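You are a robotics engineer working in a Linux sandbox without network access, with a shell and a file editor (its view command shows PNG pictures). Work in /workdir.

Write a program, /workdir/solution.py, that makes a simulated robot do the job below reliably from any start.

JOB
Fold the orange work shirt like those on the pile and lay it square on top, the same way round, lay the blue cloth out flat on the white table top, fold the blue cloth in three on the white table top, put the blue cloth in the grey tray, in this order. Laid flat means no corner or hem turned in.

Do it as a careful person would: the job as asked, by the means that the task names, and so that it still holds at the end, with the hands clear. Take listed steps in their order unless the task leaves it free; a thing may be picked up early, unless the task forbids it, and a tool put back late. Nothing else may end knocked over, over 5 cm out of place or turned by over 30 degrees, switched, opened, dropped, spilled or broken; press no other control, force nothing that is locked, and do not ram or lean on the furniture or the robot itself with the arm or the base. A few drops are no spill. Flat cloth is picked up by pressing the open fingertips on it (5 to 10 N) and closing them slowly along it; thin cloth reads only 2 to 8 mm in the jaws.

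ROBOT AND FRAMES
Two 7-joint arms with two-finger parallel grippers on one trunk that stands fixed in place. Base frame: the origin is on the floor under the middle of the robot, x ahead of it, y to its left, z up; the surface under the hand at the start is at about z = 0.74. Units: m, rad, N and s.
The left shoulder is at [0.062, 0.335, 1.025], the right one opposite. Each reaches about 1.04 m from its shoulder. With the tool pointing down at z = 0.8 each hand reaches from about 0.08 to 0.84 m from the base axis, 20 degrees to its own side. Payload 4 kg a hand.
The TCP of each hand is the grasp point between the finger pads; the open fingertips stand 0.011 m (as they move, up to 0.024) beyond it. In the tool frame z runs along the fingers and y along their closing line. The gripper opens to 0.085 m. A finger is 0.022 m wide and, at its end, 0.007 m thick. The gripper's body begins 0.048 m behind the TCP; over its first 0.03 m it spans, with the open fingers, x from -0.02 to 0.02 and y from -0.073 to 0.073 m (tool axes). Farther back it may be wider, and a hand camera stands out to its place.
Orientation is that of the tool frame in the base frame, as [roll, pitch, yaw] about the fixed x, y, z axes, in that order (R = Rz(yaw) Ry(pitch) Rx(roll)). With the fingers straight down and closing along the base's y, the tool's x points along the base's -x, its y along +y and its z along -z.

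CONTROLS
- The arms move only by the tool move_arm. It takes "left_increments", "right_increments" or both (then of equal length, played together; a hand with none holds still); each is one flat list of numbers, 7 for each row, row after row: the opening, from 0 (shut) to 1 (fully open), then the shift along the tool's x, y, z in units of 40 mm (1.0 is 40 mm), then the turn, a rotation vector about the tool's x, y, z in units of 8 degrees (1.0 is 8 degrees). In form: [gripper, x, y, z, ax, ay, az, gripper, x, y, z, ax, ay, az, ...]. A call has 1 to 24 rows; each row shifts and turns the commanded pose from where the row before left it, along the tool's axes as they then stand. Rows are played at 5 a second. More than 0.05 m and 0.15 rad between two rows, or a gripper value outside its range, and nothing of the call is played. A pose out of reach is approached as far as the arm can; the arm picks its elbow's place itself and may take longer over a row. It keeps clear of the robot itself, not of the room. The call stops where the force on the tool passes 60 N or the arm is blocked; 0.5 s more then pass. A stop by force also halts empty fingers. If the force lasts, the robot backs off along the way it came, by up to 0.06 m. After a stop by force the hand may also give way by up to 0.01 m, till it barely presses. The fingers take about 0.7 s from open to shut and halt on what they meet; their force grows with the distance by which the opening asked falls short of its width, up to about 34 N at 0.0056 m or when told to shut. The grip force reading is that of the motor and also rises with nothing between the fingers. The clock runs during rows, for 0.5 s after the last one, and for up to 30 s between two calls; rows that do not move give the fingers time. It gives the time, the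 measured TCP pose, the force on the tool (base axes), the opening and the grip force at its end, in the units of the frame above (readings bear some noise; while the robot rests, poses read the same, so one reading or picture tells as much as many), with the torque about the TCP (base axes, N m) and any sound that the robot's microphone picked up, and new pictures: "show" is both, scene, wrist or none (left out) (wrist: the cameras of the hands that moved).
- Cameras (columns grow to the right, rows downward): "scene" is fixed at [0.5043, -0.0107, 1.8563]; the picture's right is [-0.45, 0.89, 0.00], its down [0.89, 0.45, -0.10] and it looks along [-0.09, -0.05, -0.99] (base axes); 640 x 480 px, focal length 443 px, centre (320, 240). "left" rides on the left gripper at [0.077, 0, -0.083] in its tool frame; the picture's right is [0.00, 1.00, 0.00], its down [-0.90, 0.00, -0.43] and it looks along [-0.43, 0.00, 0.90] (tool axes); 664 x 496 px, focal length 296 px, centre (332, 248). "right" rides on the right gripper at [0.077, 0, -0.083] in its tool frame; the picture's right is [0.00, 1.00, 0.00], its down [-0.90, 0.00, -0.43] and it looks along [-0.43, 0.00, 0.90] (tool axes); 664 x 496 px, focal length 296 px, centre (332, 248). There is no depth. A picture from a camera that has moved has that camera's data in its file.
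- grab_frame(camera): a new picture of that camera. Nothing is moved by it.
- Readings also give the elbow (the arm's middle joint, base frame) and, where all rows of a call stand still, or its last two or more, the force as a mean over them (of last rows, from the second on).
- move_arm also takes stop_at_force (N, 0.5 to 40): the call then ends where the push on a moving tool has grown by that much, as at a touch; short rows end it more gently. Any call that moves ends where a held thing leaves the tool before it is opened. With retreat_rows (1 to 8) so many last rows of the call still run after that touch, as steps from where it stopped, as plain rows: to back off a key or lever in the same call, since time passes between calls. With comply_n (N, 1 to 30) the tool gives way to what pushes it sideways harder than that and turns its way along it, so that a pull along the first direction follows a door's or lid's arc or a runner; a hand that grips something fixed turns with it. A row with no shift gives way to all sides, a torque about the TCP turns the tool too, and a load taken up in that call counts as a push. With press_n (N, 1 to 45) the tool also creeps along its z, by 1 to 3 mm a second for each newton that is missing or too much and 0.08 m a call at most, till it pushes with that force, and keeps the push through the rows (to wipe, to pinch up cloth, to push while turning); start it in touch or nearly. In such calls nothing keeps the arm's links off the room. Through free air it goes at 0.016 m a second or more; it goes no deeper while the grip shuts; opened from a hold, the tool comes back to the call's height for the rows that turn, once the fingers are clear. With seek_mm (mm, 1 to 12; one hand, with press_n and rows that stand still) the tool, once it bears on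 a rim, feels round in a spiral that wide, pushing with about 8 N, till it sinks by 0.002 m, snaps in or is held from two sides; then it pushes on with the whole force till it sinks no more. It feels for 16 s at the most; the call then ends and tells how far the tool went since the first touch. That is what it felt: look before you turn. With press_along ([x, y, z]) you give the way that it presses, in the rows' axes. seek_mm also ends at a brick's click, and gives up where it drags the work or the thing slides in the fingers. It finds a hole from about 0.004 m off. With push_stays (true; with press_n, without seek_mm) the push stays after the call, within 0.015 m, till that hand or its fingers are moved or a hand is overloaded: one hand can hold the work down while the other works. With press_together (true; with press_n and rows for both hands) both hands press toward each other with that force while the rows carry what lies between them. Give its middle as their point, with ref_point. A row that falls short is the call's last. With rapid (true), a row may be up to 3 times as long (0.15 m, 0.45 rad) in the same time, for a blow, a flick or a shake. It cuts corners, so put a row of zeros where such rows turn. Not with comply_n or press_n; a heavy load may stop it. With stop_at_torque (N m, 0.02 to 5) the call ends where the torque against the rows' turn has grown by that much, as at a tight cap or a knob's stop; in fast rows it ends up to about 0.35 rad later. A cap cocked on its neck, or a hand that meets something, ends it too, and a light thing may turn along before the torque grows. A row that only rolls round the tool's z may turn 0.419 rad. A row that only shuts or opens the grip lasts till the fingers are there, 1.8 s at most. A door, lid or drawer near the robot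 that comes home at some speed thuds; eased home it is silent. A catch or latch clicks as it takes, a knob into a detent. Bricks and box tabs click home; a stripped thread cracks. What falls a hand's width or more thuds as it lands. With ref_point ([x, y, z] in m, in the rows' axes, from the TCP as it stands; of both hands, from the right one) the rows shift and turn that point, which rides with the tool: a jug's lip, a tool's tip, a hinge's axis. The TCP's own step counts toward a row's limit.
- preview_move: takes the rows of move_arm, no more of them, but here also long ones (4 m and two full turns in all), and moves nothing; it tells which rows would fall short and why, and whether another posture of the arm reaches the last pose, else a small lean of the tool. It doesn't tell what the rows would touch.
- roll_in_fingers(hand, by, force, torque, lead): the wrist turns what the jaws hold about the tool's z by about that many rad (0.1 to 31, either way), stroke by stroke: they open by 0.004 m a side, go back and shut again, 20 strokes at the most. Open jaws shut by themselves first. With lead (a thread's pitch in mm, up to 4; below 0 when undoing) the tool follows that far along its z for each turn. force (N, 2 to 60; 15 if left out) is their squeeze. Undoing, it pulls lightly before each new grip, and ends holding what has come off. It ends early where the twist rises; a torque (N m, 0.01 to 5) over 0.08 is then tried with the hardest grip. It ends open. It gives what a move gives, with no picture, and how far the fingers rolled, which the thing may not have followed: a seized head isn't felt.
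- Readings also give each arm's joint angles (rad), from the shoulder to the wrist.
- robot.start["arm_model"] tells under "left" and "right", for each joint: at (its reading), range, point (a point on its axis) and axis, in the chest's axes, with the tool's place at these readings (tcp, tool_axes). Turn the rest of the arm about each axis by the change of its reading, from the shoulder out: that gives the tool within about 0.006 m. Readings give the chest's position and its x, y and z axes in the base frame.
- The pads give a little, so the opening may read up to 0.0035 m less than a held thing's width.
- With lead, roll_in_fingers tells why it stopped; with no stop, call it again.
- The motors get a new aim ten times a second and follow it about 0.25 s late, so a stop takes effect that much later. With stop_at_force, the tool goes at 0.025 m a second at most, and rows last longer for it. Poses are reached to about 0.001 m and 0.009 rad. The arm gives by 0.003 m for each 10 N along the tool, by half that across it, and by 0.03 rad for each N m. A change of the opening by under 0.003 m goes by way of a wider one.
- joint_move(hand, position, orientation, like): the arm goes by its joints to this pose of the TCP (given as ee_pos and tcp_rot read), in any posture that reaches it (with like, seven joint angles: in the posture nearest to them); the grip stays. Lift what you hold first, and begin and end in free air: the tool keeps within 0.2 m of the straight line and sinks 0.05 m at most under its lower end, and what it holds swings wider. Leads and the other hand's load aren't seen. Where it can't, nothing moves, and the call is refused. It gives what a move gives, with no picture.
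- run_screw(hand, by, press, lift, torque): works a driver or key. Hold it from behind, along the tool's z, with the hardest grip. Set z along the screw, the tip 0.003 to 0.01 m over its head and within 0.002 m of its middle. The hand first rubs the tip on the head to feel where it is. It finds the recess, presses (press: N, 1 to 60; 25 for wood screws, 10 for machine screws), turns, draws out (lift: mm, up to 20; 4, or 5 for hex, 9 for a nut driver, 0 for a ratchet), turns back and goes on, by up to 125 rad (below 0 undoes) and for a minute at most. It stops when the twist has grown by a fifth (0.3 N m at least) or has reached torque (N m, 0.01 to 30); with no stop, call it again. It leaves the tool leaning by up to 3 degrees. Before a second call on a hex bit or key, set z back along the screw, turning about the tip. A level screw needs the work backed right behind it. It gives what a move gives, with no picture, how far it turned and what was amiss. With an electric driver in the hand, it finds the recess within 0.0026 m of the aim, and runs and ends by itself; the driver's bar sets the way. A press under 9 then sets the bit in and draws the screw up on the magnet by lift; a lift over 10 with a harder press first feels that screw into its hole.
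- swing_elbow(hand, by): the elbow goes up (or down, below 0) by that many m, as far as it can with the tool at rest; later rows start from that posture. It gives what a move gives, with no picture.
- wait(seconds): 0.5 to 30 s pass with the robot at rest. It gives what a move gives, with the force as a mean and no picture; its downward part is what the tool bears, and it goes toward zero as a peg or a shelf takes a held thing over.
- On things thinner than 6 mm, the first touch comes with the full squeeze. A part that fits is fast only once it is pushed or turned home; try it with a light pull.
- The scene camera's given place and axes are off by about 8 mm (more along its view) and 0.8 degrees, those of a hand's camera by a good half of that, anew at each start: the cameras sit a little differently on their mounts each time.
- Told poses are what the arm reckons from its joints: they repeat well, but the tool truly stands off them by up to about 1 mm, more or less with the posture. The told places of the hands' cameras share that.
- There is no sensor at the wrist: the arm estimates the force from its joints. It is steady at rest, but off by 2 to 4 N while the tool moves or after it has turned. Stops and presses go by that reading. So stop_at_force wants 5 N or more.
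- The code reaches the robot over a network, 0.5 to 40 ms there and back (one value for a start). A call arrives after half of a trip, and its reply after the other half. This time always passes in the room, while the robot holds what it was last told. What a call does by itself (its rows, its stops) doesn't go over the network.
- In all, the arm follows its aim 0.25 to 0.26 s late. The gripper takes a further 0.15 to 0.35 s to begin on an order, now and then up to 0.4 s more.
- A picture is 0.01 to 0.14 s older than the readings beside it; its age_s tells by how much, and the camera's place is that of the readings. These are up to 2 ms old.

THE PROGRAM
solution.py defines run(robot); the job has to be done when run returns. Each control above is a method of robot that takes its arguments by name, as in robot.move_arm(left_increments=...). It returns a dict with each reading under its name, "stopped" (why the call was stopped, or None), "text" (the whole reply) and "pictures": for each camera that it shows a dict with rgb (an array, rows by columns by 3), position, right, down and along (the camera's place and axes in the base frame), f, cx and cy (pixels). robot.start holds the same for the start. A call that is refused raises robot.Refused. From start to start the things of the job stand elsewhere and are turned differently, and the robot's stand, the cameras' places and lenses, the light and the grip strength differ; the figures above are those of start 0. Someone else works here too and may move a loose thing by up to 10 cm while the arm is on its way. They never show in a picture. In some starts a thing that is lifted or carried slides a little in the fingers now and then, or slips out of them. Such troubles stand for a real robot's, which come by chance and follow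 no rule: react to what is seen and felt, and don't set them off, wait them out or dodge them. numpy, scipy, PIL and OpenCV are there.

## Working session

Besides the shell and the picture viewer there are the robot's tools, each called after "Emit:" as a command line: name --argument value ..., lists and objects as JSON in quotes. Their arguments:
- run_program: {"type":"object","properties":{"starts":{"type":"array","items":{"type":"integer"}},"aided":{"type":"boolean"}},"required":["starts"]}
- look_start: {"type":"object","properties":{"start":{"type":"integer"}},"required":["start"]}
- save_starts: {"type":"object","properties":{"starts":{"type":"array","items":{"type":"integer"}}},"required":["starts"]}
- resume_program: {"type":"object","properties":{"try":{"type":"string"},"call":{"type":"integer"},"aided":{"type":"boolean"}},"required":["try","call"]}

Start 0 reads:
time: 0.0
left_ee_pos: [0.5412, 0.049, 1.0753]
left_tcp_rot: [-3.141, 0.0, -3.141]
left_wrist_force: [0.0, 0.0, 0.0]
left_torque: [0.0, 0.0, 0.0]
left_opening: 0.0851
left_grasp_force: 0.1
left_joint angles: [0.407, 0.634, -0.279, 0.894, 0.164, 1.632, 2.519]
left_elbow: [0.29, 0.2371, 1.3649]
right_ee_pos: [0.4751, -0.4094, 1.0355]
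right_tcp_rot: [-3.142, 0.002, -3.141]
right_wrist_force: [0.0, 0.0, 0.0]
right_torque: [0.0, 0.0, 0.0]
right_opening: 0.0851
right_grasp_force: 0.1
right_joint angles: [0.677, 0.578, 1.44, 1.581, -0.576, 1.491, -2.351]
right_elbow: [0.2499, -0.1908, 1.374]
chest position: [0.0, -0.0, 1.0248]
chest axes: [[1.0, 0.0, 0.0], [0.0, 1.0, 0.0], [0.0, 0.0, 1.0]]
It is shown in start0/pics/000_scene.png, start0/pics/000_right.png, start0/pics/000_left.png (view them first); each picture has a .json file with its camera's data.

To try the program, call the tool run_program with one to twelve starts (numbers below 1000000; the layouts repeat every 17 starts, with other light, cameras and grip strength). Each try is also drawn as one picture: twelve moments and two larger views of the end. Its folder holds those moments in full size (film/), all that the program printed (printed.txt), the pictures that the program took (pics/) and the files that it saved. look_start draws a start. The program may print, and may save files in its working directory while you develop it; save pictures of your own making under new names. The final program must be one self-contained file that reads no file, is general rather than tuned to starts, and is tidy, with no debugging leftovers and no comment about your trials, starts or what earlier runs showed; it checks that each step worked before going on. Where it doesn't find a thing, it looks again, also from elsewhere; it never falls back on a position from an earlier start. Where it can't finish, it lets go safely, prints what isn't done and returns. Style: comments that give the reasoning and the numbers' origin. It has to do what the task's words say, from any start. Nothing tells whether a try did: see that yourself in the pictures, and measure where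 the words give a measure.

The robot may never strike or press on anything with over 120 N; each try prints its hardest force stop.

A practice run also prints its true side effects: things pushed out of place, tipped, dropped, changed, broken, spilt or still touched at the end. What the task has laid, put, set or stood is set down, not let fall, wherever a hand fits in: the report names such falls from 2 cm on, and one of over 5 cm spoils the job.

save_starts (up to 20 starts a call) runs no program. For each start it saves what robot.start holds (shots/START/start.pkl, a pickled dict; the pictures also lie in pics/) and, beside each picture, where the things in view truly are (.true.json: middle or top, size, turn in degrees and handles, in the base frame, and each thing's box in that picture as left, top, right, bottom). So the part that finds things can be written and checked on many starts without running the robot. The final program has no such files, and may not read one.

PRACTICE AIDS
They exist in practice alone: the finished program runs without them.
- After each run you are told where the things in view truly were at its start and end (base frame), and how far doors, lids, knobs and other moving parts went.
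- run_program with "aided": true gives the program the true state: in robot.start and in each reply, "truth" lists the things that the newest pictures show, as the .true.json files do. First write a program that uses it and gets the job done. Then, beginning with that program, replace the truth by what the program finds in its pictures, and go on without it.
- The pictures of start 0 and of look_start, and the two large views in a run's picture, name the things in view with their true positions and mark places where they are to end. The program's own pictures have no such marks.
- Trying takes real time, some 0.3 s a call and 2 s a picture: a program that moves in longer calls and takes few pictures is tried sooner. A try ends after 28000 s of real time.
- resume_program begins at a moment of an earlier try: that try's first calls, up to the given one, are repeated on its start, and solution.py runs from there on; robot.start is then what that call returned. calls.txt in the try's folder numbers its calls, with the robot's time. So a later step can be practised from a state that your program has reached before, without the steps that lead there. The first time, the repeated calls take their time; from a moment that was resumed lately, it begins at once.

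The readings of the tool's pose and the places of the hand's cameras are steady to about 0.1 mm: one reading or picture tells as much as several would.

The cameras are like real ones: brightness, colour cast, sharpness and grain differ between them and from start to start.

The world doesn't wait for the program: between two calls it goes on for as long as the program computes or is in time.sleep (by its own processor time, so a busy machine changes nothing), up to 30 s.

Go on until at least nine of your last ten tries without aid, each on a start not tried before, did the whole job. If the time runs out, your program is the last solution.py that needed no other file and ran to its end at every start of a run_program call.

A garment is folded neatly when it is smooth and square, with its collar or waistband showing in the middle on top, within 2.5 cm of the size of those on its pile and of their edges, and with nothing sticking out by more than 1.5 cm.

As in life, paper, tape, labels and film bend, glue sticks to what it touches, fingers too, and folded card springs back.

```bash
cd /workdir; ls -laR . | head -50; cat start0/pics/*.json; nproc; free -g; python3 -V; pip list 2>/dev/null
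```

```text
.:
total 16
drwxr-xr-x  4 agent agent 4096 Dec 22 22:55 .
drwxr-xr-x 22 root  root  4096 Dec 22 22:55 ..
drwxr-xr-x  2 agent agent 4096 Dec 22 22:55 pics
drwxr-xr-x  3 agent agent 4096 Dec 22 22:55 start0

./pics:
total 8
drwxr-xr-x 2 agent agent 4096 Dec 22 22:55 .
drwxr-xr-x 4 agent agent 4096 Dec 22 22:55 ..

./start0:
total 12
drwxr-xr-x 3 agent agent 4096 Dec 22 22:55 .
drwxr-xr-x 4 agent agent 4096 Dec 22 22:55 ..
drwxr-xr-x 2 agent agent 4096 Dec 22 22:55 pics

./start0/pics:
total 1352
drwxr-xr-x 2 agent agent   4096 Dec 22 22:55 .
drwxr-xr-x 3 agent agent   4096 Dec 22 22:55 ..
-rw-r--r-- 1 agent agent    195 Jan  1  1970 000_left.json
-rw-r--r-- 1 agent agent 400938 Jan  1  1970 000_left.png
-rw-r--r-- 1 agent agent    195 Jan  1  1970 000_right.json
-rw-r--r-- 1 agent agent 498797 Jan  1  1970 000_right.png
-rw-r--r-- 1 agent agent    197 Jan  1  1970 000_scene.json
-rw-r--r-- 1 agent agent 461421 Jan  1  1970 000_scene.png
{"position": [0.4643, 0.0484, 1.1588], "right": [-0.0006, 1.0, 0.0003], "down": [0.9026, 0.0004, 0.4306], "along": [0.4306, 0.0006, -0.9026], "f": 295.7, "cx": 332.0, "cy": 248.0, "age_s": 0.018}{"position": [0.3978, -0.4096, 1.1187], "right": [-0.0007, 1.0, 0.0004], "down": [0.9022, 0.0005, 0.4315], "along": [0.4315, 0.0006, -0.9022], "f": 295.7, "cx": 332.0, "cy": 248.0, "age_s": 0.03}{"position": [0.5043, -0.0107, 1.8563], "right": [-0.4484, 0.8938, 0.0], "down": [0.889, 0.446, -0.1037], "along": [-0.0927, -0.0465, -0.9946], "f": 442.7, "cx": 320.0, "cy": 240.0, "age_s": 0.037}2
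               total        used        free      shared  buff/cache   available
Mem:               3           0           3           0           0           3
Swap:              0           0           0
Python 3.13.15
```

View /workdir/start0/pics/000_scene.png

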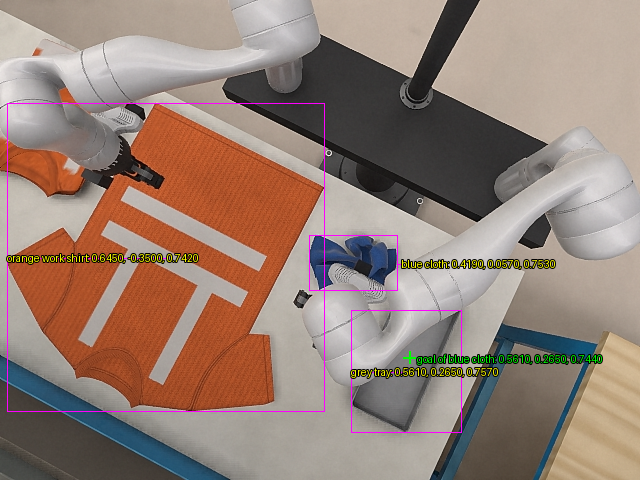

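View /workdir/start0/pics/000_left.png

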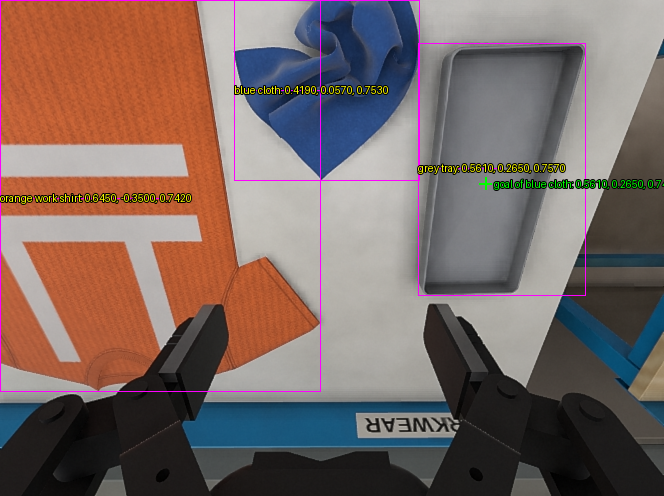

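View /workdir/start0/pics/000_right.png

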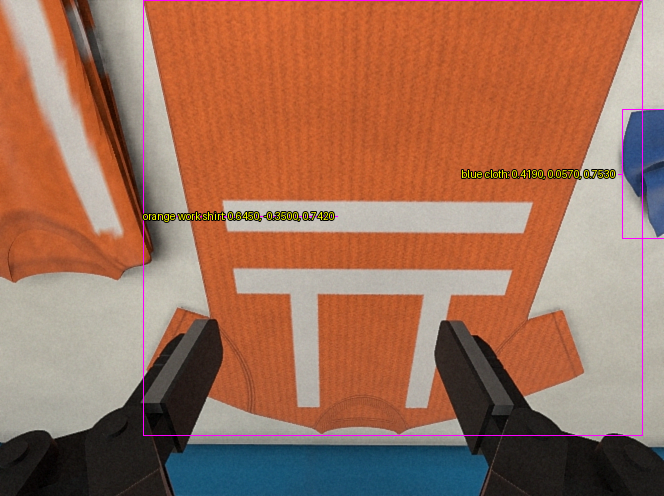

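Emit:
save_starts --starts '[0,1,2,3,4,5,6,7,8,9,10,11,12,13,14,15,16]'

```text
shots/0: start.pkl, pics/000_scene.true.json, pics/000_right.true.json, pics/000_left.true.json
shots/1: start.pkl, pics/000_scene.true.json, pics/000_right.true.json, pics/000_left.true.json
shots/2: start.pkl, pics/000_scene.true.json, pics/000_right.true.json, pics/000_left.true.json
shots/3: start.pkl, pics/000_scene.true.json, pics/000_right.true.json, pics/000_left.true.json
shots/4: start.pkl, pics/000_scene.true.json, pics/000_right.true.json, pics/000_left.true.json
shots/5: start.pkl, pics/000_scene.true.json, pics/000_right.true.json, pics/000_left.true.json
shots/6: start.pkl, pics/000_scene.true.json, pics/000_right.true.json, pics/000_left.true.json
shots/7: start.pkl, pics/000_scene.true.json, pics/000_right.true.json, pics/000_left.true.json
shots/8: start.pkl, pics/000_scene.true.json, pics/000_right.true.json, pics/000_left.true.json
shots/9: start.pkl, pics/000_scene.true.json, pics/000_right.true.json, pics/000_left.true.json
shots/10: start.pkl, pics/000_scene.true.json, pics/000_right.true.json, pics/000_left.true.json
shots/11: start.pkl, pics/000_scene.true.json, pics/000_right.true.json, pics/000_left.true.json
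shots/12: start.pkl, pics/000_scene.true.json, pics/000_right.true.json, pics/000_left.true.json
shots/13: start.pkl, pics/000_scene.true.json, pics/000_right.true.json, pics/000_left.true.json
shots/14: start.pkl, pics/000_scene.true.json, pics/000_right.true.json, pics/000_left.true.json
shots/15: start.pkl, pics/000_scene.true.json, pics/000_right.true.json, pics/000_left.true.json
shots/16: start.pkl, pics/000_scene.true.json, pics/000_right.true.json, pics/000_left.true.json
```

Emit:
look_start --start 1

```text
time: 0.0
left_ee_pos: [0.5127, 0.3127, 1.035]
left_tcp_rot: [-3.141, -0.002, 3.14]
left_wrist_force: [0.0, 0.0, 0.0]
left_torque: [0.0, 0.0, 0.0]
left_opening: 0.0851
left_grasp_force: 0.0
left_joint angles: [-0.651, 0.654, -1.26, 1.422, 0.62, 1.504, 2.56]
left_elbow: [0.254, 0.49, 1.3622]
right_ee_pos: [0.5097, -0.1885, 1.0114]
right_tcp_rot: [3.141, 0.0, 3.141]
right_wrist_force: [0.0, 0.0, 0.0]
right_torque: [0.0, 0.0, 0.0]
right_opening: 0.0851
right_grasp_force: 0.0
right_joint angles: [-0.227, 0.567, -0.897, 1.421, 0.443, 1.365, 2.459]
right_elbow: [0.2739, -0.3879, 1.3822]
chest position: [-0.0001, 0.0001, 1.0247]
chest axes: [[1.0, 0.0, 0.0], [0.0, 1.0, 0.0], [0.0, 0.0, 1.0]]
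pictures: runs/002_start1/pics/000_scene.png, runs/002_start1/pics/000_right.png, runs/002_start1/pics/000_left.png
```

```bash
cd /workdir; ls shots/0 shots/0/pics; for i in 0 1 2 3 4 5 6 7 8 9 10 11 12 13 14 15 16; do echo "== $i"; cat shots/$i/pics/000_scene.true.json; echo; done; python3 -c "
import pickle
d=pickle.load(open('shots/0/start.pkl','rb'))
for k,v in d.items():
    if k=='pictures':
        for c,p in v.items(): print(c,{a:(b if a!='rgb' else b.shape) for a,b in p.items()})
    else: print(repr(k),v)
"; python3 -c "
import cv2,numpy,scipy,PIL;print(cv2.__version__,numpy.__version__,scipy.__version__,PIL.__version__)"; python3 -c "import mujoco"; python3 -c "import matplotlib"; python3 -c "import numba"; which gcc g++ cc
```

```text
shots/0:
pics
start.pkl

shots/0/pics:
000_left.json
000_left.png
000_left.true.json
000_right.json
000_right.png
000_right.true.json
000_scene.json
000_scene.png
000_scene.true.json
== 0
{"time_s": 0.0, "things": [{"name": "orange work shirt", "centre": [0.645, -0.35, 0.742], "corners": [[0.818, 0.022, 0.742], [0.278, -0.101, 0.742], [0.278, -0.599, 0.742], [0.818, -0.722, 0.742]], "top_z": 0.747, "own_corners": [[0.278, -0.101, 0.742], [0.278, -0.599, 0.742], [0.827, -0.712, 0.741], [0.827, 0.012, 0.741]], "lies_open": 1.0, "neck": [0.959, -0.35, 0.742], "box": [7, 103, 324, 411]}, {"name": "blue cloth", "centre": [0.419, 0.057, 0.753], "corners": [[0.416, 0.155, 0.744], [0.337, 0.132, 0.742], [0.396, -0.066, 0.741], [0.552, 0.037, 0.741]], "top_z": 0.794, "own_corners": [[0.337, 0.132, 0.742], [0.384, 0.055, 0.741], [0.396, -0.066, 0.741], [0.552, 0.037, 0.741]], "lies_open": 0.43, "box": [309, 235, 397, 290]}, {"name": "white table top", "top": [0.63, -0.35, 0.74], "size": [1.58, 0.76], "yaw": -90.0}, {"name": "wash tray",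 "top": [0.561, 0.265, 0.744], "size": [0.324, 0.144], "yaw": 2.0}, {"name": "grey tray", "centre": [0.561, 0.265, 0.757], "size": [0.33, 0.15, 0.035], "yaw": 2.0, "tilt": 0, "foot_top_z": [0.74, 0.775], "box": [351, 310, 461, 432]}]}
== 1
{"time_s": 0.0, "things": [{"name": "orange work shirt", "centre": [0.645, -0.15, 0.742], "corners": [[0.818, 0.222, 0.742], [0.278, 0.099, 0.742], [0.278, -0.399, 0.742], [0.818, -0.522, 0.742]], "top_z": 0.747, "own_corners": [[0.278, 0.099, 0.742], [0.278, -0.399, 0.742], [0.827, -0.512, 0.741], [0.827, 0.212, 0.741]], "lies_open": 1.0, "neck": [0.959, -0.15, 0.742], "box": [186, 16, 530, 330]}, {"name": "blue cloth", "centre": [0.418, 0.257, 0.754], "corners": [[0.416, 0.355, 0.744], [0.337, 0.332, 0.742], [0.396, 0.134, 0.741], [0.504, 0.202, 0.756]], "top_z": 0.794, "own_corners": [[0.337, 0.332, 0.742], [0.384, 0.255, 0.741], [0.396, 0.134, 0.741], [0.492, 0.234, 0.787]], "lies_open": 0.39, "box": [161, 237, 270, 332]}, {"name": "white table top", "top": [0.63, -0.15, 0.74], "size": [1.58, 0.76], "yaw": -90.0}, {"name": "wash tray", "top": [0.58, 0.33, 0.744], "size": [0.324, 0.144], "yaw": -90.0}, {"name": "grey tray", "centre": [0.58, 0.33, 0.757], "size": [0.33, 0.15, 0.035], "yaw": -90.0, "tilt": 0, "foot_top_z": [0.74, 0.775], "box": [73, 167, 242, 273]}]}
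== 2
{"time_s": 0.0, "things": [{"name": "orange work shirt", "centre": [0.595, -0.25, 0.742], "corners": [[0.768, 0.122, 0.742], [0.228, -0.001, 0.742], [0.228, -0.499, 0.742], [0.768, -0.622, 0.742]], "top_z": 0.747, "own_corners": [[0.228, -0.001, 0.742], [0.228, -0.499, 0.742], [0.777, -0.612, 0.741], [0.777, 0.112, 0.741]], "lies_open": 1.0, "neck": [0.909, -0.25, 0.742], "box": [139, 239, 499, 480]}, {"name": "blue cloth", "centre": [0.369, 0.157, 0.753], "corners": [[0.366, 0.255, 0.744], [0.287, 0.232, 0.742], [0.346, 0.034, 0.741], [0.502, 0.137, 0.741]], "top_z": 0.794, "own_corners": [[0.287, 0.232, 0.742], [0.334, 0.155, 0.741], [0.346, 0.034, 0.741], [0.502, 0.137, 0.741]], "lies_open": 0.43, "box": [280, 156, 362, 248]}, {"name": "white table top", "top": [0.58, -0.25, 0.74], "size": [1.58, 0.76], "yaw": -90.0}, {"name": "wash tray", "top": [0.591, 0.444, 0.744], "size": [0.324, 0.144], "yaw": -172.0}, {"name": "grey tray", "centre": [0.591, 0.444, 0.757], "size": [0.33, 0.15, 0.035], "yaw": -172.0, "tilt": 0, "foot_top_z": [0.74, 0.775], "box": [379, 77, 518, 167]}]}
== 3
{"time_s": 0.0, "things": [{"name": "orange work shirt", "centre": [0.645, -0.3, 0.742], "corners": [[0.818, 0.072, 0.742], [0.278, -0.051, 0.742], [0.278, -0.549, 0.742], [0.818, -0.672, 0.742]], "top_z": 0.747, "own_corners": [[0.278, -0.051, 0.742], [0.278, -0.549, 0.742], [0.827, -0.662, 0.741], [0.827, 0.062, 0.741]], "lies_open": 1.0, "neck": [0.959, -0.3, 0.742], "box": [250, 202, 601, 480]}, {"name": "blue cloth", "centre": [0.419, 0.107, 0.753], "corners": [[0.416, 0.205, 0.744], [0.337, 0.182, 0.742], [0.396, -0.016, 0.741], [0.552, 0.087, 0.741]], "top_z": 0.794, "own_corners": [[0.337, 0.182, 0.742], [0.384, 0.105, 0.741], [0.396, -0.016, 0.741], [0.552, 0.087, 0.741]], "lies_open":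 0.43, "box": [250, 199, 346, 288]}, {"name": "white table top", "top": [0.63, -0.3, 0.74], "size": [1.58, 0.76], "yaw": -90.0}, {"name": "wash tray", "top": [0.714, 0.315, 0.744], "size": [0.324, 0.144], "yaw": 138.0}, {"name": "grey tray", "centre": [0.714, 0.315, 0.757], "size": [0.33, 0.15, 0.035], "yaw": 138.0, "tilt": 0, "foot_top_z": [0.74, 0.775], "box": [310, 95, 451, 178]}]}
== 4
{"time_s": 0.0, "things": [{"name": "orange work shirt", "centre": [0.645, -0.3, 0.742], "corners": [[0.818, 0.072, 0.742], [0.278, -0.051, 0.742], [0.278, -0.549, 0.742], [0.818, -0.672, 0.742]], "top_z": 0.747, "own_corners": [[0.278, -0.051, 0.742], [0.278, -0.549, 0.742], [0.827, -0.662, 0.741], [0.827, 0.062, 0.741]], "lies_open": 1.0, "neck": [0.959, -0.3, 0.742], "box": [170, 0, 486, 291]}, {"name": "blue cloth", "centre": [0.419, 0.107, 0.753], "corners": [[0.416, 0.205, 0.744], [0.337, 0.182, 0.742], [0.396, -0.016, 0.741], [0.552, 0.087, 0.741]], "top_z": 0.794, "own_corners": [[0.337, 0.182, 0.742], [0.384, 0.105, 0.741], [0.396, -0.016, 0.741], [0.552, 0.087, 0.741]], "lies_open": 0.43, "box": [288, 296, 369, 382]}, {"name": "white table top", "top": [0.63, -0.3, 0.74], "size": [1.58, 0.76], "yaw": -90.0}, {"name": "wash tray", "top": [0.692, 0.263, 0.744], "size": [0.324, 0.144], "yaw": 170.0}, {"name": "grey tray", "centre": [0.692, 0.263, 0.757], "size": [0.33, 0.15, 0.035], "yaw": 170.0, "tilt": 0, "foot_top_z": [0.74, 0.775], "box": [117, 290, 279, 425]}]}
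== 5
{"time_s": 0.0, "things": [{"name": "orange work shirt", "centre": [0.595, -0.2, 0.742], "corners": [[0.768, 0.172, 0.742], [0.228, 0.049, 0.742], [0.228, -0.449, 0.742], [0.768, -0.572, 0.742]], "top_z": 0.747, "own_corners": [[0.228, 0.049, 0.742], [0.228, -0.449, 0.742], [0.777, -0.562, 0.741], [0.777, 0.162, 0.741]], "lies_open": 1.0, "neck": [0.909, -0.2, 0.742], "box": [246, 111, 590, 448]}, {"name": "blue cloth", "centre": [0.369, 0.207, 0.753], "corners": [[0.366, 0.305, 0.744], [0.287, 0.282, 0.742], [0.346, 0.084, 0.741], [0.502, 0.187, 0.741]], "top_z": 0.794, "own_corners": [[0.287, 0.282, 0.742], [0.334, 0.205, 0.741], [0.346, 0.084, 0.741], [0.502, 0.187, 0.741]], "lies_open": 0.43, "box": [185, 189, 277, 264]}, {"name": "white table top", "top": [0.58, -0.2, 0.74], "size": [1.58, 0.76], "yaw": -90.0}, {"name": "wash tray", "top": [0.64, 0.294, 0.744], "size": [0.324, 0.144], "yaw": -1.0}, {"name": "grey tray", "centre": [0.64, 0.294, 0.757], "size": [0.33, 0.15, 0.035], "yaw": -1.0, "tilt": 0, "foot_top_z": [0.74, 0.775], "box": [226, 51, 336, 186]}]}
== 6
{"time_s": 0.0, "things": [{"name": "orange work shirt", "centre": [0.645, -0.35, 0.742], "corners": [[0.818, 0.022, 0.742], [0.278, -0.101, 0.742], [0.278, -0.599, 0.742], [0.818, -0.722, 0.742]], "top_z": 0.747, "own_corners": [[0.278, -0.101, 0.742], [0.278, -0.599, 0.742], [0.827, -0.712, 0.741], [0.827, 0.012, 0.741]], "lies_open": 1.0, "neck": [0.959, -0.35, 0.742], "box": [49, 185, 403, 480]}, {"name": "blue cloth", "centre": [0.419, 0.057, 0.753], "corners": [[0.416, 0.155, 0.744], [0.337, 0.132, 0.742], [0.396, -0.066, 0.741], [0.552, 0.037, 0.741]], "top_z": 0.794, "own_corners": [[0.337, 0.132, 0.742], [0.384, 0.055, 0.741], [0.396, -0.066, 0.741], [0.552, 0.037, 0.741]], "lies_open": 0.43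, "box": [320, 189, 412, 281]}, {"name": "white table top", "top": [0.63, -0.35, 0.74], "size": [1.58, 0.76], "yaw": -90.0}, {"name": "wash tray", "top": [0.715, 0.128, 0.744], "size": [0.324, 0.144], "yaw": -5.0}, {"name": "grey tray", "centre": [0.715, 0.128, 0.757], "size": [0.33, 0.15, 0.035], "yaw": -5.0, "tilt": 0, "foot_top_z": [0.74, 0.775], "box": [390, 265, 487, 425]}]}
== 7
{"time_s": 0.0, "things": [{"name": "orange work shirt", "centre": [0.645, -0.35, 0.742], "corners": [[0.818, 0.022, 0.742], [0.278, -0.101, 0.742], [0.278, -0.599, 0.742], [0.818, -0.722, 0.742]], "top_z": 0.747, "own_corners": [[0.278, -0.101, 0.742], [0.278, -0.599, 0.742], [0.827, -0.712, 0.741], [0.827, 0.012, 0.741]], "lies_open": 1.0, "neck": [0.959, -0.35, 0.742], "box": [3, 189, 361, 480]}, {"name": "blue cloth", "centre": [0.419, 0.057, 0.753], "corners": [[0.416, 0.155, 0.744], [0.337, 0.132, 0.742], [0.396, -0.066, 0.741], [0.552, 0.037, 0.741]], "top_z": 0.794, "own_corners": [[0.337, 0.132, 0.742], [0.384, 0.055, 0.741], [0.396, -0.066, 0.741], [0.552, 0.037, 0.741]], "lies_open": 0.43, "box": [273, 188, 364, 281]}, {"name": "white table top", "top": [0.63, -0.35, 0.74], "size": [1.58, 0.76], "yaw": -90.0}, {"name": "wash tray", "top": [0.695, 0.262, 0.744], "size": [0.324, 0.144], "yaw": 43.0}, {"name": "grey tray", "centre": [0.695, 0.262, 0.757], "size": [0.33, 0.15, 0.035], "yaw": 43.0, "tilt": 0, "foot_top_z": [0.74, 0.775], "box": [368, 250, 532, 384]}]}
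== 8
{"time_s": 0.0, "things": [{"name": "orange work shirt", "centre": [0.595, -0.3, 0.742], "corners": [[0.768, 0.072, 0.742], [0.228, -0.051, 0.742], [0.228, -0.549, 0.742], [0.768, -0.672, 0.742]], "top_z": 0.747, "own_corners": [[0.228, -0.051, 0.742], [0.228, -0.549, 0.742], [0.777, -0.662, 0.741], [0.777, 0.062, 0.741]], "lies_open": 1.0, "neck": [0.909, -0.3, 0.742], "box": [207, 31, 566, 331]}, {"name": "blue cloth", "centre": [0.369, 0.107, 0.753], "corners": [[0.366, 0.205, 0.744], [0.287, 0.182, 0.742], [0.346, -0.016, 0.741], [0.502, 0.087, 0.741]], "top_z": 0.794, "own_corners": [[0.287, 0.182, 0.742], [0.334, 0.105, 0.741], [0.346, -0.016, 0.741], [0.502, 0.087, 0.741]], "lies_open": 0.43, "box": [216, 246, 321, 357]}, {"name": "white table top", "top": [0.58, -0.3, 0.74], "size": [1.58, 0.76], "yaw": -90.0}, {"name": "wash tray", "top": [0.532, 0.318, 0.744], "size": [0.324, 0.144], "yaw": -173.0}, {"name": "grey tray", "centre": [0.532, 0.318, 0.757], "size": [0.33, 0.15, 0.035], "yaw": -173.0, "tilt": 0, "foot_top_z": [0.74, 0.775], "box": [86, 197, 204, 364]}]}
== 9
{"time_s": 0.0, "things": [{"name": "orange work shirt", "centre": [0.645, -0.3, 0.742], "corners": [[0.818, 0.072, 0.742], [0.278, -0.051, 0.742], [0.278, -0.549, 0.742], [0.818, -0.672, 0.742]], "top_z": 0.747, "own_corners": [[0.278, -0.051, 0.742], [0.278, -0.549, 0.742], [0.827, -0.662, 0.741], [0.827, 0.062, 0.741]], "lies_open": 1.0, "neck": [0.959, -0.3, 0.742], "box": [121, 213, 440, 480]}, {"name": "blue cloth", "centre": [0.419, 0.107, 0.753], "corners": [[0.416, 0.205, 0.744], [0.337, 0.182, 0.742], [0.396, -0.016, 0.741], [0.552, 0.087, 0.741]], "top_z": 0.794, "own_corners": [[0.337, 0.182, 0.742], [0.384, 0.105, 0.741], [0.396, -0.016, 0.741], [0.552, 0.087, 0.741]], "lies_open":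 0.43, "box": [242, 137, 319, 224]}, {"name": "white table top", "top": [0.63, -0.3, 0.74], "size": [1.58, 0.76], "yaw": -90.0}, {"name": "wash tray", "top": [0.661, 0.291, 0.744], "size": [0.324, 0.144], "yaw": -87.0}, {"name": "grey tray", "centre": [0.661, 0.291, 0.757], "size": [0.33, 0.15, 0.035], "yaw": -87.0, "tilt": 0, "foot_top_z": [0.74, 0.775], "box": [342, 79, 441, 219]}, {"name": "folded orange work shirt", "centre": [0.437, -0.736, 0.769], "size": [0.286, 0.372, 0.02], "yaw": -89.0, "tilt": 0, "foot_top_z": [0.76, 0.779], "box": [41, 439, 89, 480]}, {"name": "folded orange work shirt", "centre": [0.455, -0.743, 0.749], "size": [0.286, 0.372, 0.02], "yaw": -91.0, "tilt": 0, "foot_top_z": [0.736, 0.762], "box": [74, 439, 85, 445]}]}
== 10
{"time_s": 0.0, "things": [{"name": "orange work shirt", "centre": [0.595, -0.25, 0.742], "corners": [[0.768, 0.122, 0.742], [0.228, -0.001, 0.742], [0.228, -0.499, 0.742], [0.768, -0.622, 0.742]], "top_z": 0.747, "own_corners": [[0.228, -0.001, 0.742], [0.228, -0.499, 0.742], [0.777, -0.612, 0.741], [0.777, 0.112, 0.741]], "lies_open": 1.0, "neck": [0.909, -0.25, 0.742], "box": [234, 36, 639, 399]}, {"name": "blue cloth", "centre": [0.368, 0.157, 0.754], "corners": [[0.366, 0.255, 0.744], [0.287, 0.232, 0.742], [0.346, 0.034, 0.741], [0.454, 0.102, 0.756]], "top_z": 0.794, "own_corners": [[0.287, 0.232, 0.742], [0.334, 0.155, 0.741], [0.346, 0.034, 0.741], [0.442, 0.134, 0.787]], "lies_open": 0.39, "box": [138, 255, 279, 361]}, {"name": "white table top", "top": [0.58, -0.25, 0.74], "size": [1.58, 0.76], "yaw": -90.0}, {"name": "wash tray", "top": [0.53, 0.23, 0.744], "size": [0.324, 0.144], "yaw": -90.0}, {"name": "grey tray", "centre": [0.53, 0.23, 0.757], "size": [0.33, 0.15, 0.035], "yaw": -90.0, "tilt": 0, "foot_top_z":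 [0.74, 0.775], "box": [56, 173, 263, 261]}]}
== 11
{"time_s": 0.0, "things": [{"name": "orange work shirt", "centre": [0.595, -0.25, 0.742], "corners": [[0.768, 0.122, 0.742], [0.228, -0.001, 0.742], [0.228, -0.499, 0.742], [0.768, -0.622, 0.742]], "top_z": 0.747, "own_corners": [[0.228, -0.001, 0.742], [0.228, -0.499, 0.742], [0.777, -0.612, 0.741], [0.777, 0.112, 0.741]], "lies_open": 1.0, "neck": [0.909, -0.25, 0.742], "box": [166, 38, 415, 271]}, {"name": "blue cloth", "centre": [0.369, 0.157, 0.753], "corners": [[0.366, 0.255, 0.744], [0.287, 0.232, 0.742], [0.346, 0.034, 0.741], [0.502, 0.137, 0.741]], "top_z": 0.794, "own_corners": [[0.287, 0.232, 0.742], [0.334, 0.155, 0.741], [0.346, 0.034, 0.741], [0.502, 0.137, 0.741]], "lies_open": 0.43, "box": [329, 225, 416, 307]}, {"name": "white table top", "top": [0.58, -0.25, 0.74], "size": [1.58, 0.76], "yaw": -90.0}, {"name": "wash tray", "top": [0.754, 0.329, 0.744], "size": [0.324, 0.144], "yaw": 61.0}, {"name": "grey tray", "centre": [0.754, 0.329, 0.757], "size": [0.33, 0.15, 0.035], "yaw": 61.0, "tilt": 0, "foot_top_z": [0.74, 0.775], "box": [168, 275, 288, 428]}]}
== 12
{"time_s": 0.0, "things": [{"name": "orange work shirt", "centre": [0.595, -0.3, 0.742], "corners": [[0.768, 0.072, 0.742], [0.228, -0.051, 0.742], [0.228, -0.549, 0.742], [0.768, -0.672, 0.742]], "top_z": 0.747, "own_corners": [[0.228, -0.051, 0.742], [0.228, -0.549, 0.742], [0.777, -0.662, 0.741], [0.777, 0.062, 0.741]], "lies_open": 1.0, "neck": [0.909, -0.3, 0.742], "box": [72, 27, 383, 314]}, {"name": "blue cloth", "centre": [0.369, 0.107, 0.753], "corners": [[0.366, 0.205, 0.744], [0.287, 0.182, 0.742], [0.346, -0.016, 0.741], [0.502, 0.087, 0.741]], "top_z": 0.794, "own_corners": [[0.287, 0.182, 0.742], [0.334, 0.105, 0.741], [0.346, -0.016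, 0.741], [0.502, 0.087, 0.741]], "lies_open": 0.43, "box": [288, 266, 387, 323]}, {"name": "white table top", "top": [0.58, -0.3, 0.74], "size": [1.58, 0.76], "yaw": -90.0}, {"name": "wash tray", "top": [0.685, 0.262, 0.744], "size": [0.324, 0.144], "yaw": -178.0}, {"name": "grey tray", "centre": [0.685, 0.262, 0.757], "size": [0.33, 0.15, 0.035], "yaw": -178.0, "tilt": 0, "foot_top_z": [0.74, 0.775], "box": [147, 330, 306, 439]}]}
== 13
{"time_s": 0.0, "things": [{"name": "orange work shirt", "centre": [0.595, -0.35, 0.742], "corners": [[0.768, 0.022, 0.742], [0.228, -0.101, 0.742], [0.228, -0.599, 0.742], [0.768, -0.722, 0.742]], "top_z": 0.747, "own_corners": [[0.228, -0.101, 0.742], [0.228, -0.599, 0.742], [0.777, -0.712, 0.741], [0.777, 0.012, 0.741]], "lies_open": 1.0, "neck": [0.909, -0.35, 0.742], "box": [30, 183, 368, 480]}, {"name": "blue cloth", "centre": [0.369, 0.057, 0.753], "corners": [[0.366, 0.155, 0.744], [0.287, 0.132, 0.742], [0.346, -0.066, 0.741], [0.502, 0.037, 0.741]], "top_z": 0.794, "own_corners": [[0.287, 0.132, 0.742], [0.334, 0.055, 0.741], [0.346, -0.066, 0.741], [0.502, 0.037, 0.741]], "lies_open": 0.43, "box": [274, 181, 367, 275]}, {"name": "white table top", "top": [0.58, -0.35, 0.74], "size": [1.58, 0.76], "yaw": -90.0}, {"name": "wash tray", "top": [0.71, 0.276, 0.744], "size": [0.324, 0.144], "yaw": 180.0}]}
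== 14
{"time_s": 0.0, "things": [{"name": "orange work shirt", "centre": [0.595, -0.15, 0.742], "corners": [[0.768, 0.222, 0.742], [0.228, 0.099, 0.742], [0.228, -0.399, 0.742], [0.768, -0.522, 0.742]], "top_z": 0.747, "own_corners": [[0.228, 0.099, 0.742], [0.228, -0.399, 0.742], [0.777, -0.512, 0.741], [0.777, 0.212, 0.741]], "lies_open": 1.0, "neck": [0.909, -0.15, 0.742], "box": [102, 191, 468, 480]}, {"name": "blue cloth", "centre": [0.369, 0.257, 0.753], "corners": [[0.366, 0.355, 0.744], [0.287, 0.332, 0.742], [0.346, 0.134, 0.741], [0.502, 0.237, 0.741]], "top_z": 0.794, "own_corners": [[0.287, 0.332, 0.742], [0.334, 0.255, 0.741], [0.346, 0.134, 0.741], [0.502, 0.237, 0.741]], "lies_open": 0.43, "box": [262, 113, 343, 204]}, {"name": "white table top", "top": [0.58, -0.15, 0.74], "size": [1.58, 0.76], "yaw": -90.0}, {"name": "wash tray", "top": [0.677, 0.355, 0.744], "size": [0.324, 0.144], "yaw": -176.0}, {"name": "grey tray", "centre": [0.677, 0.355, 0.757], "size": [0.33, 0.15, 0.035], "yaw": -176.0, "tilt": 0, "foot_top_z": [0.74, 0.775], "box": [356, 116, 514, 224]}]}
== 15
{"time_s": 0.0, "things": [{"name": "orange work shirt", "centre": [0.695, -0.2, 0.742], "corners": [[0.868, 0.172, 0.742], [0.328, 0.049, 0.742], [0.328, -0.449, 0.742], [0.868, -0.572, 0.742]], "top_z": 0.747, "own_corners": [[0.328, 0.049, 0.742], [0.328, -0.449, 0.742], [0.877, -0.562, 0.741], [0.877, 0.162, 0.741]], "lies_open": 1.0, "neck": [1.009, -0.2, 0.742], "box": [162, 224, 499, 480]}, {"name": "blue cloth", "centre": [0.468, 0.207, 0.754], "corners": [[0.466, 0.305, 0.744], [0.387, 0.282, 0.742], [0.446, 0.084, 0.741], [0.554, 0.152, 0.756]], "top_z": 0.794, "own_corners": [[0.387, 0.282, 0.742], [0.434, 0.205, 0.741], [0.446, 0.084, 0.741], [0.542, 0.184, 0.787]], "lies_open":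 0.39, "box": [310, 149, 377, 238]}, {"name": "white table top", "top": [0.68, -0.2, 0.74], "size": [1.58, 0.76], "yaw": -90.0}, {"name": "wash tray", "top": [0.63, 0.28, 0.744], "size": [0.324, 0.144], "yaw": -90.0}, {"name": "grey tray", "centre": [0.63, 0.28, 0.757], "size": [0.33, 0.15, 0.035], "yaw": -90.0, "tilt": 0, "foot_top_z": [0.74, 0.775], "box": [358, 119, 469, 265]}]}
== 16
{"time_s": 0.0, "things": [{"name": "orange work shirt", "centre": [0.595, -0.35, 0.742], "corners": [[0.768, 0.022, 0.742], [0.228, -0.101, 0.742], [0.228, -0.599, 0.742], [0.768, -0.722, 0.742]], "top_z": 0.747, "own_corners": [[0.228, -0.101, 0.742], [0.228, -0.599, 0.742], [0.777, -0.712, 0.741], [0.777, 0.012, 0.741]], "lies_open": 1.0, "neck": [0.909, -0.35, 0.742], "box": [217, 36, 528, 332]}, {"name": "blue cloth", "centre": [0.369, 0.057, 0.753], "corners": [[0.366, 0.155, 0.744], [0.287, 0.132, 0.742], [0.346, -0.066, 0.741], [0.502, 0.037, 0.741]], "top_z": 0.794, "own_corners": [[0.287, 0.132, 0.742], [0.334, 0.055, 0.741], [0.346, -0.066, 0.741], [0.502, 0.037, 0.741]], "lies_open": 0.43, "box": [225, 246, 325, 353]}, {"name": "white table top", "top": [0.58, -0.35, 0.74], "size": [1.58, 0.76], "yaw": -90.0}, {"name": "wash tray", "top": [0.561, 0.213, 0.744], "size": [0.324, 0.144], "yaw": 97.0}, {"name": "grey tray", "centre": [0.561, 0.213, 0.757], "size": [0.33, 0.15, 0.035], "yaw": 97.0, "tilt": 0, "foot_top_z": [0.74, 0.775], "box": [119, 188, 249, 317]}, {"name": "folded orange work shirt", "centre": [0.387, -0.786, 0.769], "size": [0.286, 0.372, 0.02], "yaw": -89.0, "tilt": 0, "foot_top_z": [0.76, 0.779], "box": [520, 77, 640, 229]}, {"name": "folded orange work shirt", "centre": [0.405, -0.793, 0.749], "size": [0.286, 0.372, 0.02], "yaw": -91.0, "tilt": 0, "foot_top_z":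 [0.736, 0.762], "box": [519, 130, 544, 165]}]}
'stopped' None
'text' time: 0.0
left_ee_pos: [0.5412, 0.049, 1.0753]
left_tcp_rot: [-3.141, 0.0, -3.141]
left_wrist_force: [0.0, 0.0, 0.0]
left_torque: [0.0, 0.0, 0.0]
left_opening: 0.0851
left_grasp_force: 0.1
left_joint angles: [0.407, 0.634, -0.279, 0.894, 0.164, 1.632, 2.519]
left_elbow: [0.29, 0.2371, 1.3649]
right_ee_pos: [0.4751, -0.4094, 1.0355]
right_tcp_rot: [-3.142, 0.002, -3.141]
right_wrist_force: [0.0, 0.0, 0.0]
right_torque: [0.0, 0.0, 0.0]
right_opening: 0.0851
right_grasp_force: 0.1
right_joint angles: [0.677, 0.578, 1.44, 1.581, -0.576, 1.491, -2.351]
right_elbow: [0.2499, -0.1908, 1.374]
chest position: [0.0, -0.0, 1.0248]
chest axes: [[1.0, 0.0, 0.0], [0.0, 1.0, 0.0], [0.0, 0.0, 1.0]]
'time' 0.0
'left_ee_pos' [0.5412, 0.049, 1.0753]
'left_tcp_rot' [-3.141, 0.0, -3.141]
'left_wrist_force' [0.0, 0.0, 0.0]
'left_torque' [0.0, 0.0, 0.0]
'left_opening' 0.0851
'left_grasp_force' 0.1
'left_joint angles' [0.407, 0.634, -0.279, 0.894, 0.164, 1.632, 2.519]
'left_elbow' [0.29, 0.2371, 1.3649]
'right_ee_pos' [0.4751, -0.4094, 1.0355]
'right_tcp_rot' [-3.142, 0.002, -3.141]
'right_wrist_force' [0.0, 0.0, 0.0]
'right_torque' [0.0, 0.0, 0.0]
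'right_opening' 0.0851
'right_grasp_force' 0.1
'right_joint angles' [0.677, 0.578, 1.44, 1.581, -0.576, 1.491, -2.351]
'right_elbow' [0.2499, -0.1908, 1.374]
'chest position' [0.0, -0.0, 1.0248]
'chest axes' [[1.0, 0.0, 0.0], [0.0, 1.0, 0.0], [0.0, 0.0, 1.0]]
scene {'position': array([ 0.5043, -0.0107,  1.8563]), 'right': array([-0.4484,  0.8938,  0.    ]), 'down': array([ 0.889 ,  0.446 , -0.1037]), 'along': array([-0.0927, -0.0465, -0.9946]), 'f': 442.7, 'cx': 320.0, 'cy': 240.0, 'age_s': 0.037, 'rgb': (480, 640, 3)}
right {'position': array([ 0.3978, -0.4096,  1.1187]), 'right': array([-7.e-04,  1.e+00,  4.e-04]), 'down': array([9.022e-01, 5.000e-04, 4.315e-01]), 'along': array([ 4.315e-01,  6.000e-04, -9.022e-01]), 'f': 295.7, 'cx': 332.0, 'cy': 248.0, 'age_s': 0.03, 'rgb': (496, 664, 3)}
left {'position': array([0.4643, 0.0484, 1.1588]), 'right': array([-6.e-04,  1.e+00,  3.e-04]), 'down': array([9.026e-01, 4.000e-04, 4.306e-01]), 'along': array([ 4.306e-01,  6.000e-04, -9.026e-01]), 'f': 295.7, 'cx': 332.0, 'cy': 248.0, 'age_s': 0.018, 'rgb': (496, 664, 3)}
'arm_model' {'left': {'at': [0.40579, 0.63443, -0.27855, 0.89361, 0.16406, 1.63101, 2.51938], 'range': [[-3.05433, 3.05433], [-2.19911, 2.19911], [-3.05433, 3.05433], [0.03491, 2.53073], [-3.05433, 3.05433], [-2.04204, 2.04204], [-3.05433, 3.05433]], 'point': [[0.06, 0.33, -0.1284], [0.0621, 0.3349, 0.0], [0.1792, 0.2916, 0.1694], [0.2901, 0.2373, 0.3399], [0.4554, 0.1109, 0.3536], [0.5412, 0.0492, 0.36], [0.5412, 0.049, 0.1925]], 'axis': [[0.0, 0.0, -1.0], [0.3948, 0.9188, 0.0], [0.5446, -0.234, 0.8054], [0.583, 0.7959, -0.163], [0.8111, -0.5817, 0.0606], [0.5828, 0.8126, 0.0], [0.0003, -0.0002, -1.0]], 'slides': [False, False, False, False, False, False, False], 'tcp': [0.5412, 0.049, 0.0505], 'tool_axes': [[-1.0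, -0.0001, -0.0003], [-0.0001, 1.0, -0.0002], [0.0003, -0.0002, -1.0]]}, 'right': {'at': [0.67719, 0.57823, 1.44025, 1.58074, -0.57526, 1.48999, -2.35166], 'range': [[-3.05433, 3.05433], [-2.19911, 2.19911], [-3.05433, 3.05433], [0.03491, 2.53073], [-3.05433, 3.05433], [-2.04204, 2.04204], [-3.05433, 3.05433]], 'point': [[0.06, -0.33, -0.1284], [0.0634, -0.3342, 0.0], [0.157, -0.2671, 0.1762], [0.2502, -0.1911, 0.3489], [0.4001, -0.3347, 0.3289], [0.4746, -0.4095, 0.3204], [0.4749, -0.4095, 0.153]], 'axis': [[0.0, 0.0, 1.0], [-0.6266, 0.7794, 0.0], [-0.426, -0.3425, -0.8374], [0.5655, 0.6217, -0.5419], [-0.7019, 0.7078, 0.0795], [0.7101, 0.7041, 0.0005], [-0.0012, 0.0004, 1.0]], 'slides': [False, False, False, False, False, False, False], 'tcp': [0.4751, -0.4095, 0.0109], 'tool_axes': [[-1.0, -0.0003, -0.0012], [-0.0003, 1.0, -0.0004], [0.0012, -0.0004, -1.0]]}}
4.12.0 2.3.5 1.16.1 12.3.0Traceback (most recent call last):
  File "<string>", line 1, in <module>
    import matplotlib
ModuleNotFoundError: No module named 'matplotlib'
Traceback (most recent call last):
  File "<string>", line 1, in <module>
    import numba
ModuleNotFoundError: No module named 'numba'
which: no gcc in (/usr/local/sbin:/usr/local/bin:/usr/sbin:/usr/bin:/sbin:/bin)
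which: no g++ in (/usr/local/sbin:/usr/local/bin:/usr/sbin:/usr/bin:/sbin:/bin)
which: no cc in (/usr/local/sbin:/usr/local/bin:/usr/sbin:/usr/bin:/sbin:/bin)
```

```bash
cd /workdir; mkdir -p tmp; python3 -c "
import pickle,numpy as np,cv2
ims=[]
for i in range(17):
    d=pickle.load(open(f'shots/{i}/start.pkl','rb'))
    im=d['pictures']['scene']['rgb'][:,:,::-1].copy()
    cv2.putText(im,str(i),(10,30),0,1,(0,255,0),2)
    ims.append(im)
ims.append(np.zeros_like(ims[0]))
for k in range(2):
    g=np.vstack([np.hstack(ims[k*9+r*3:k*9+r*3+3]) for r in range(3)])
    cv2.imwrite(f'tmp/m{k}.jpg',g)
"
```

```text
(no output)
```

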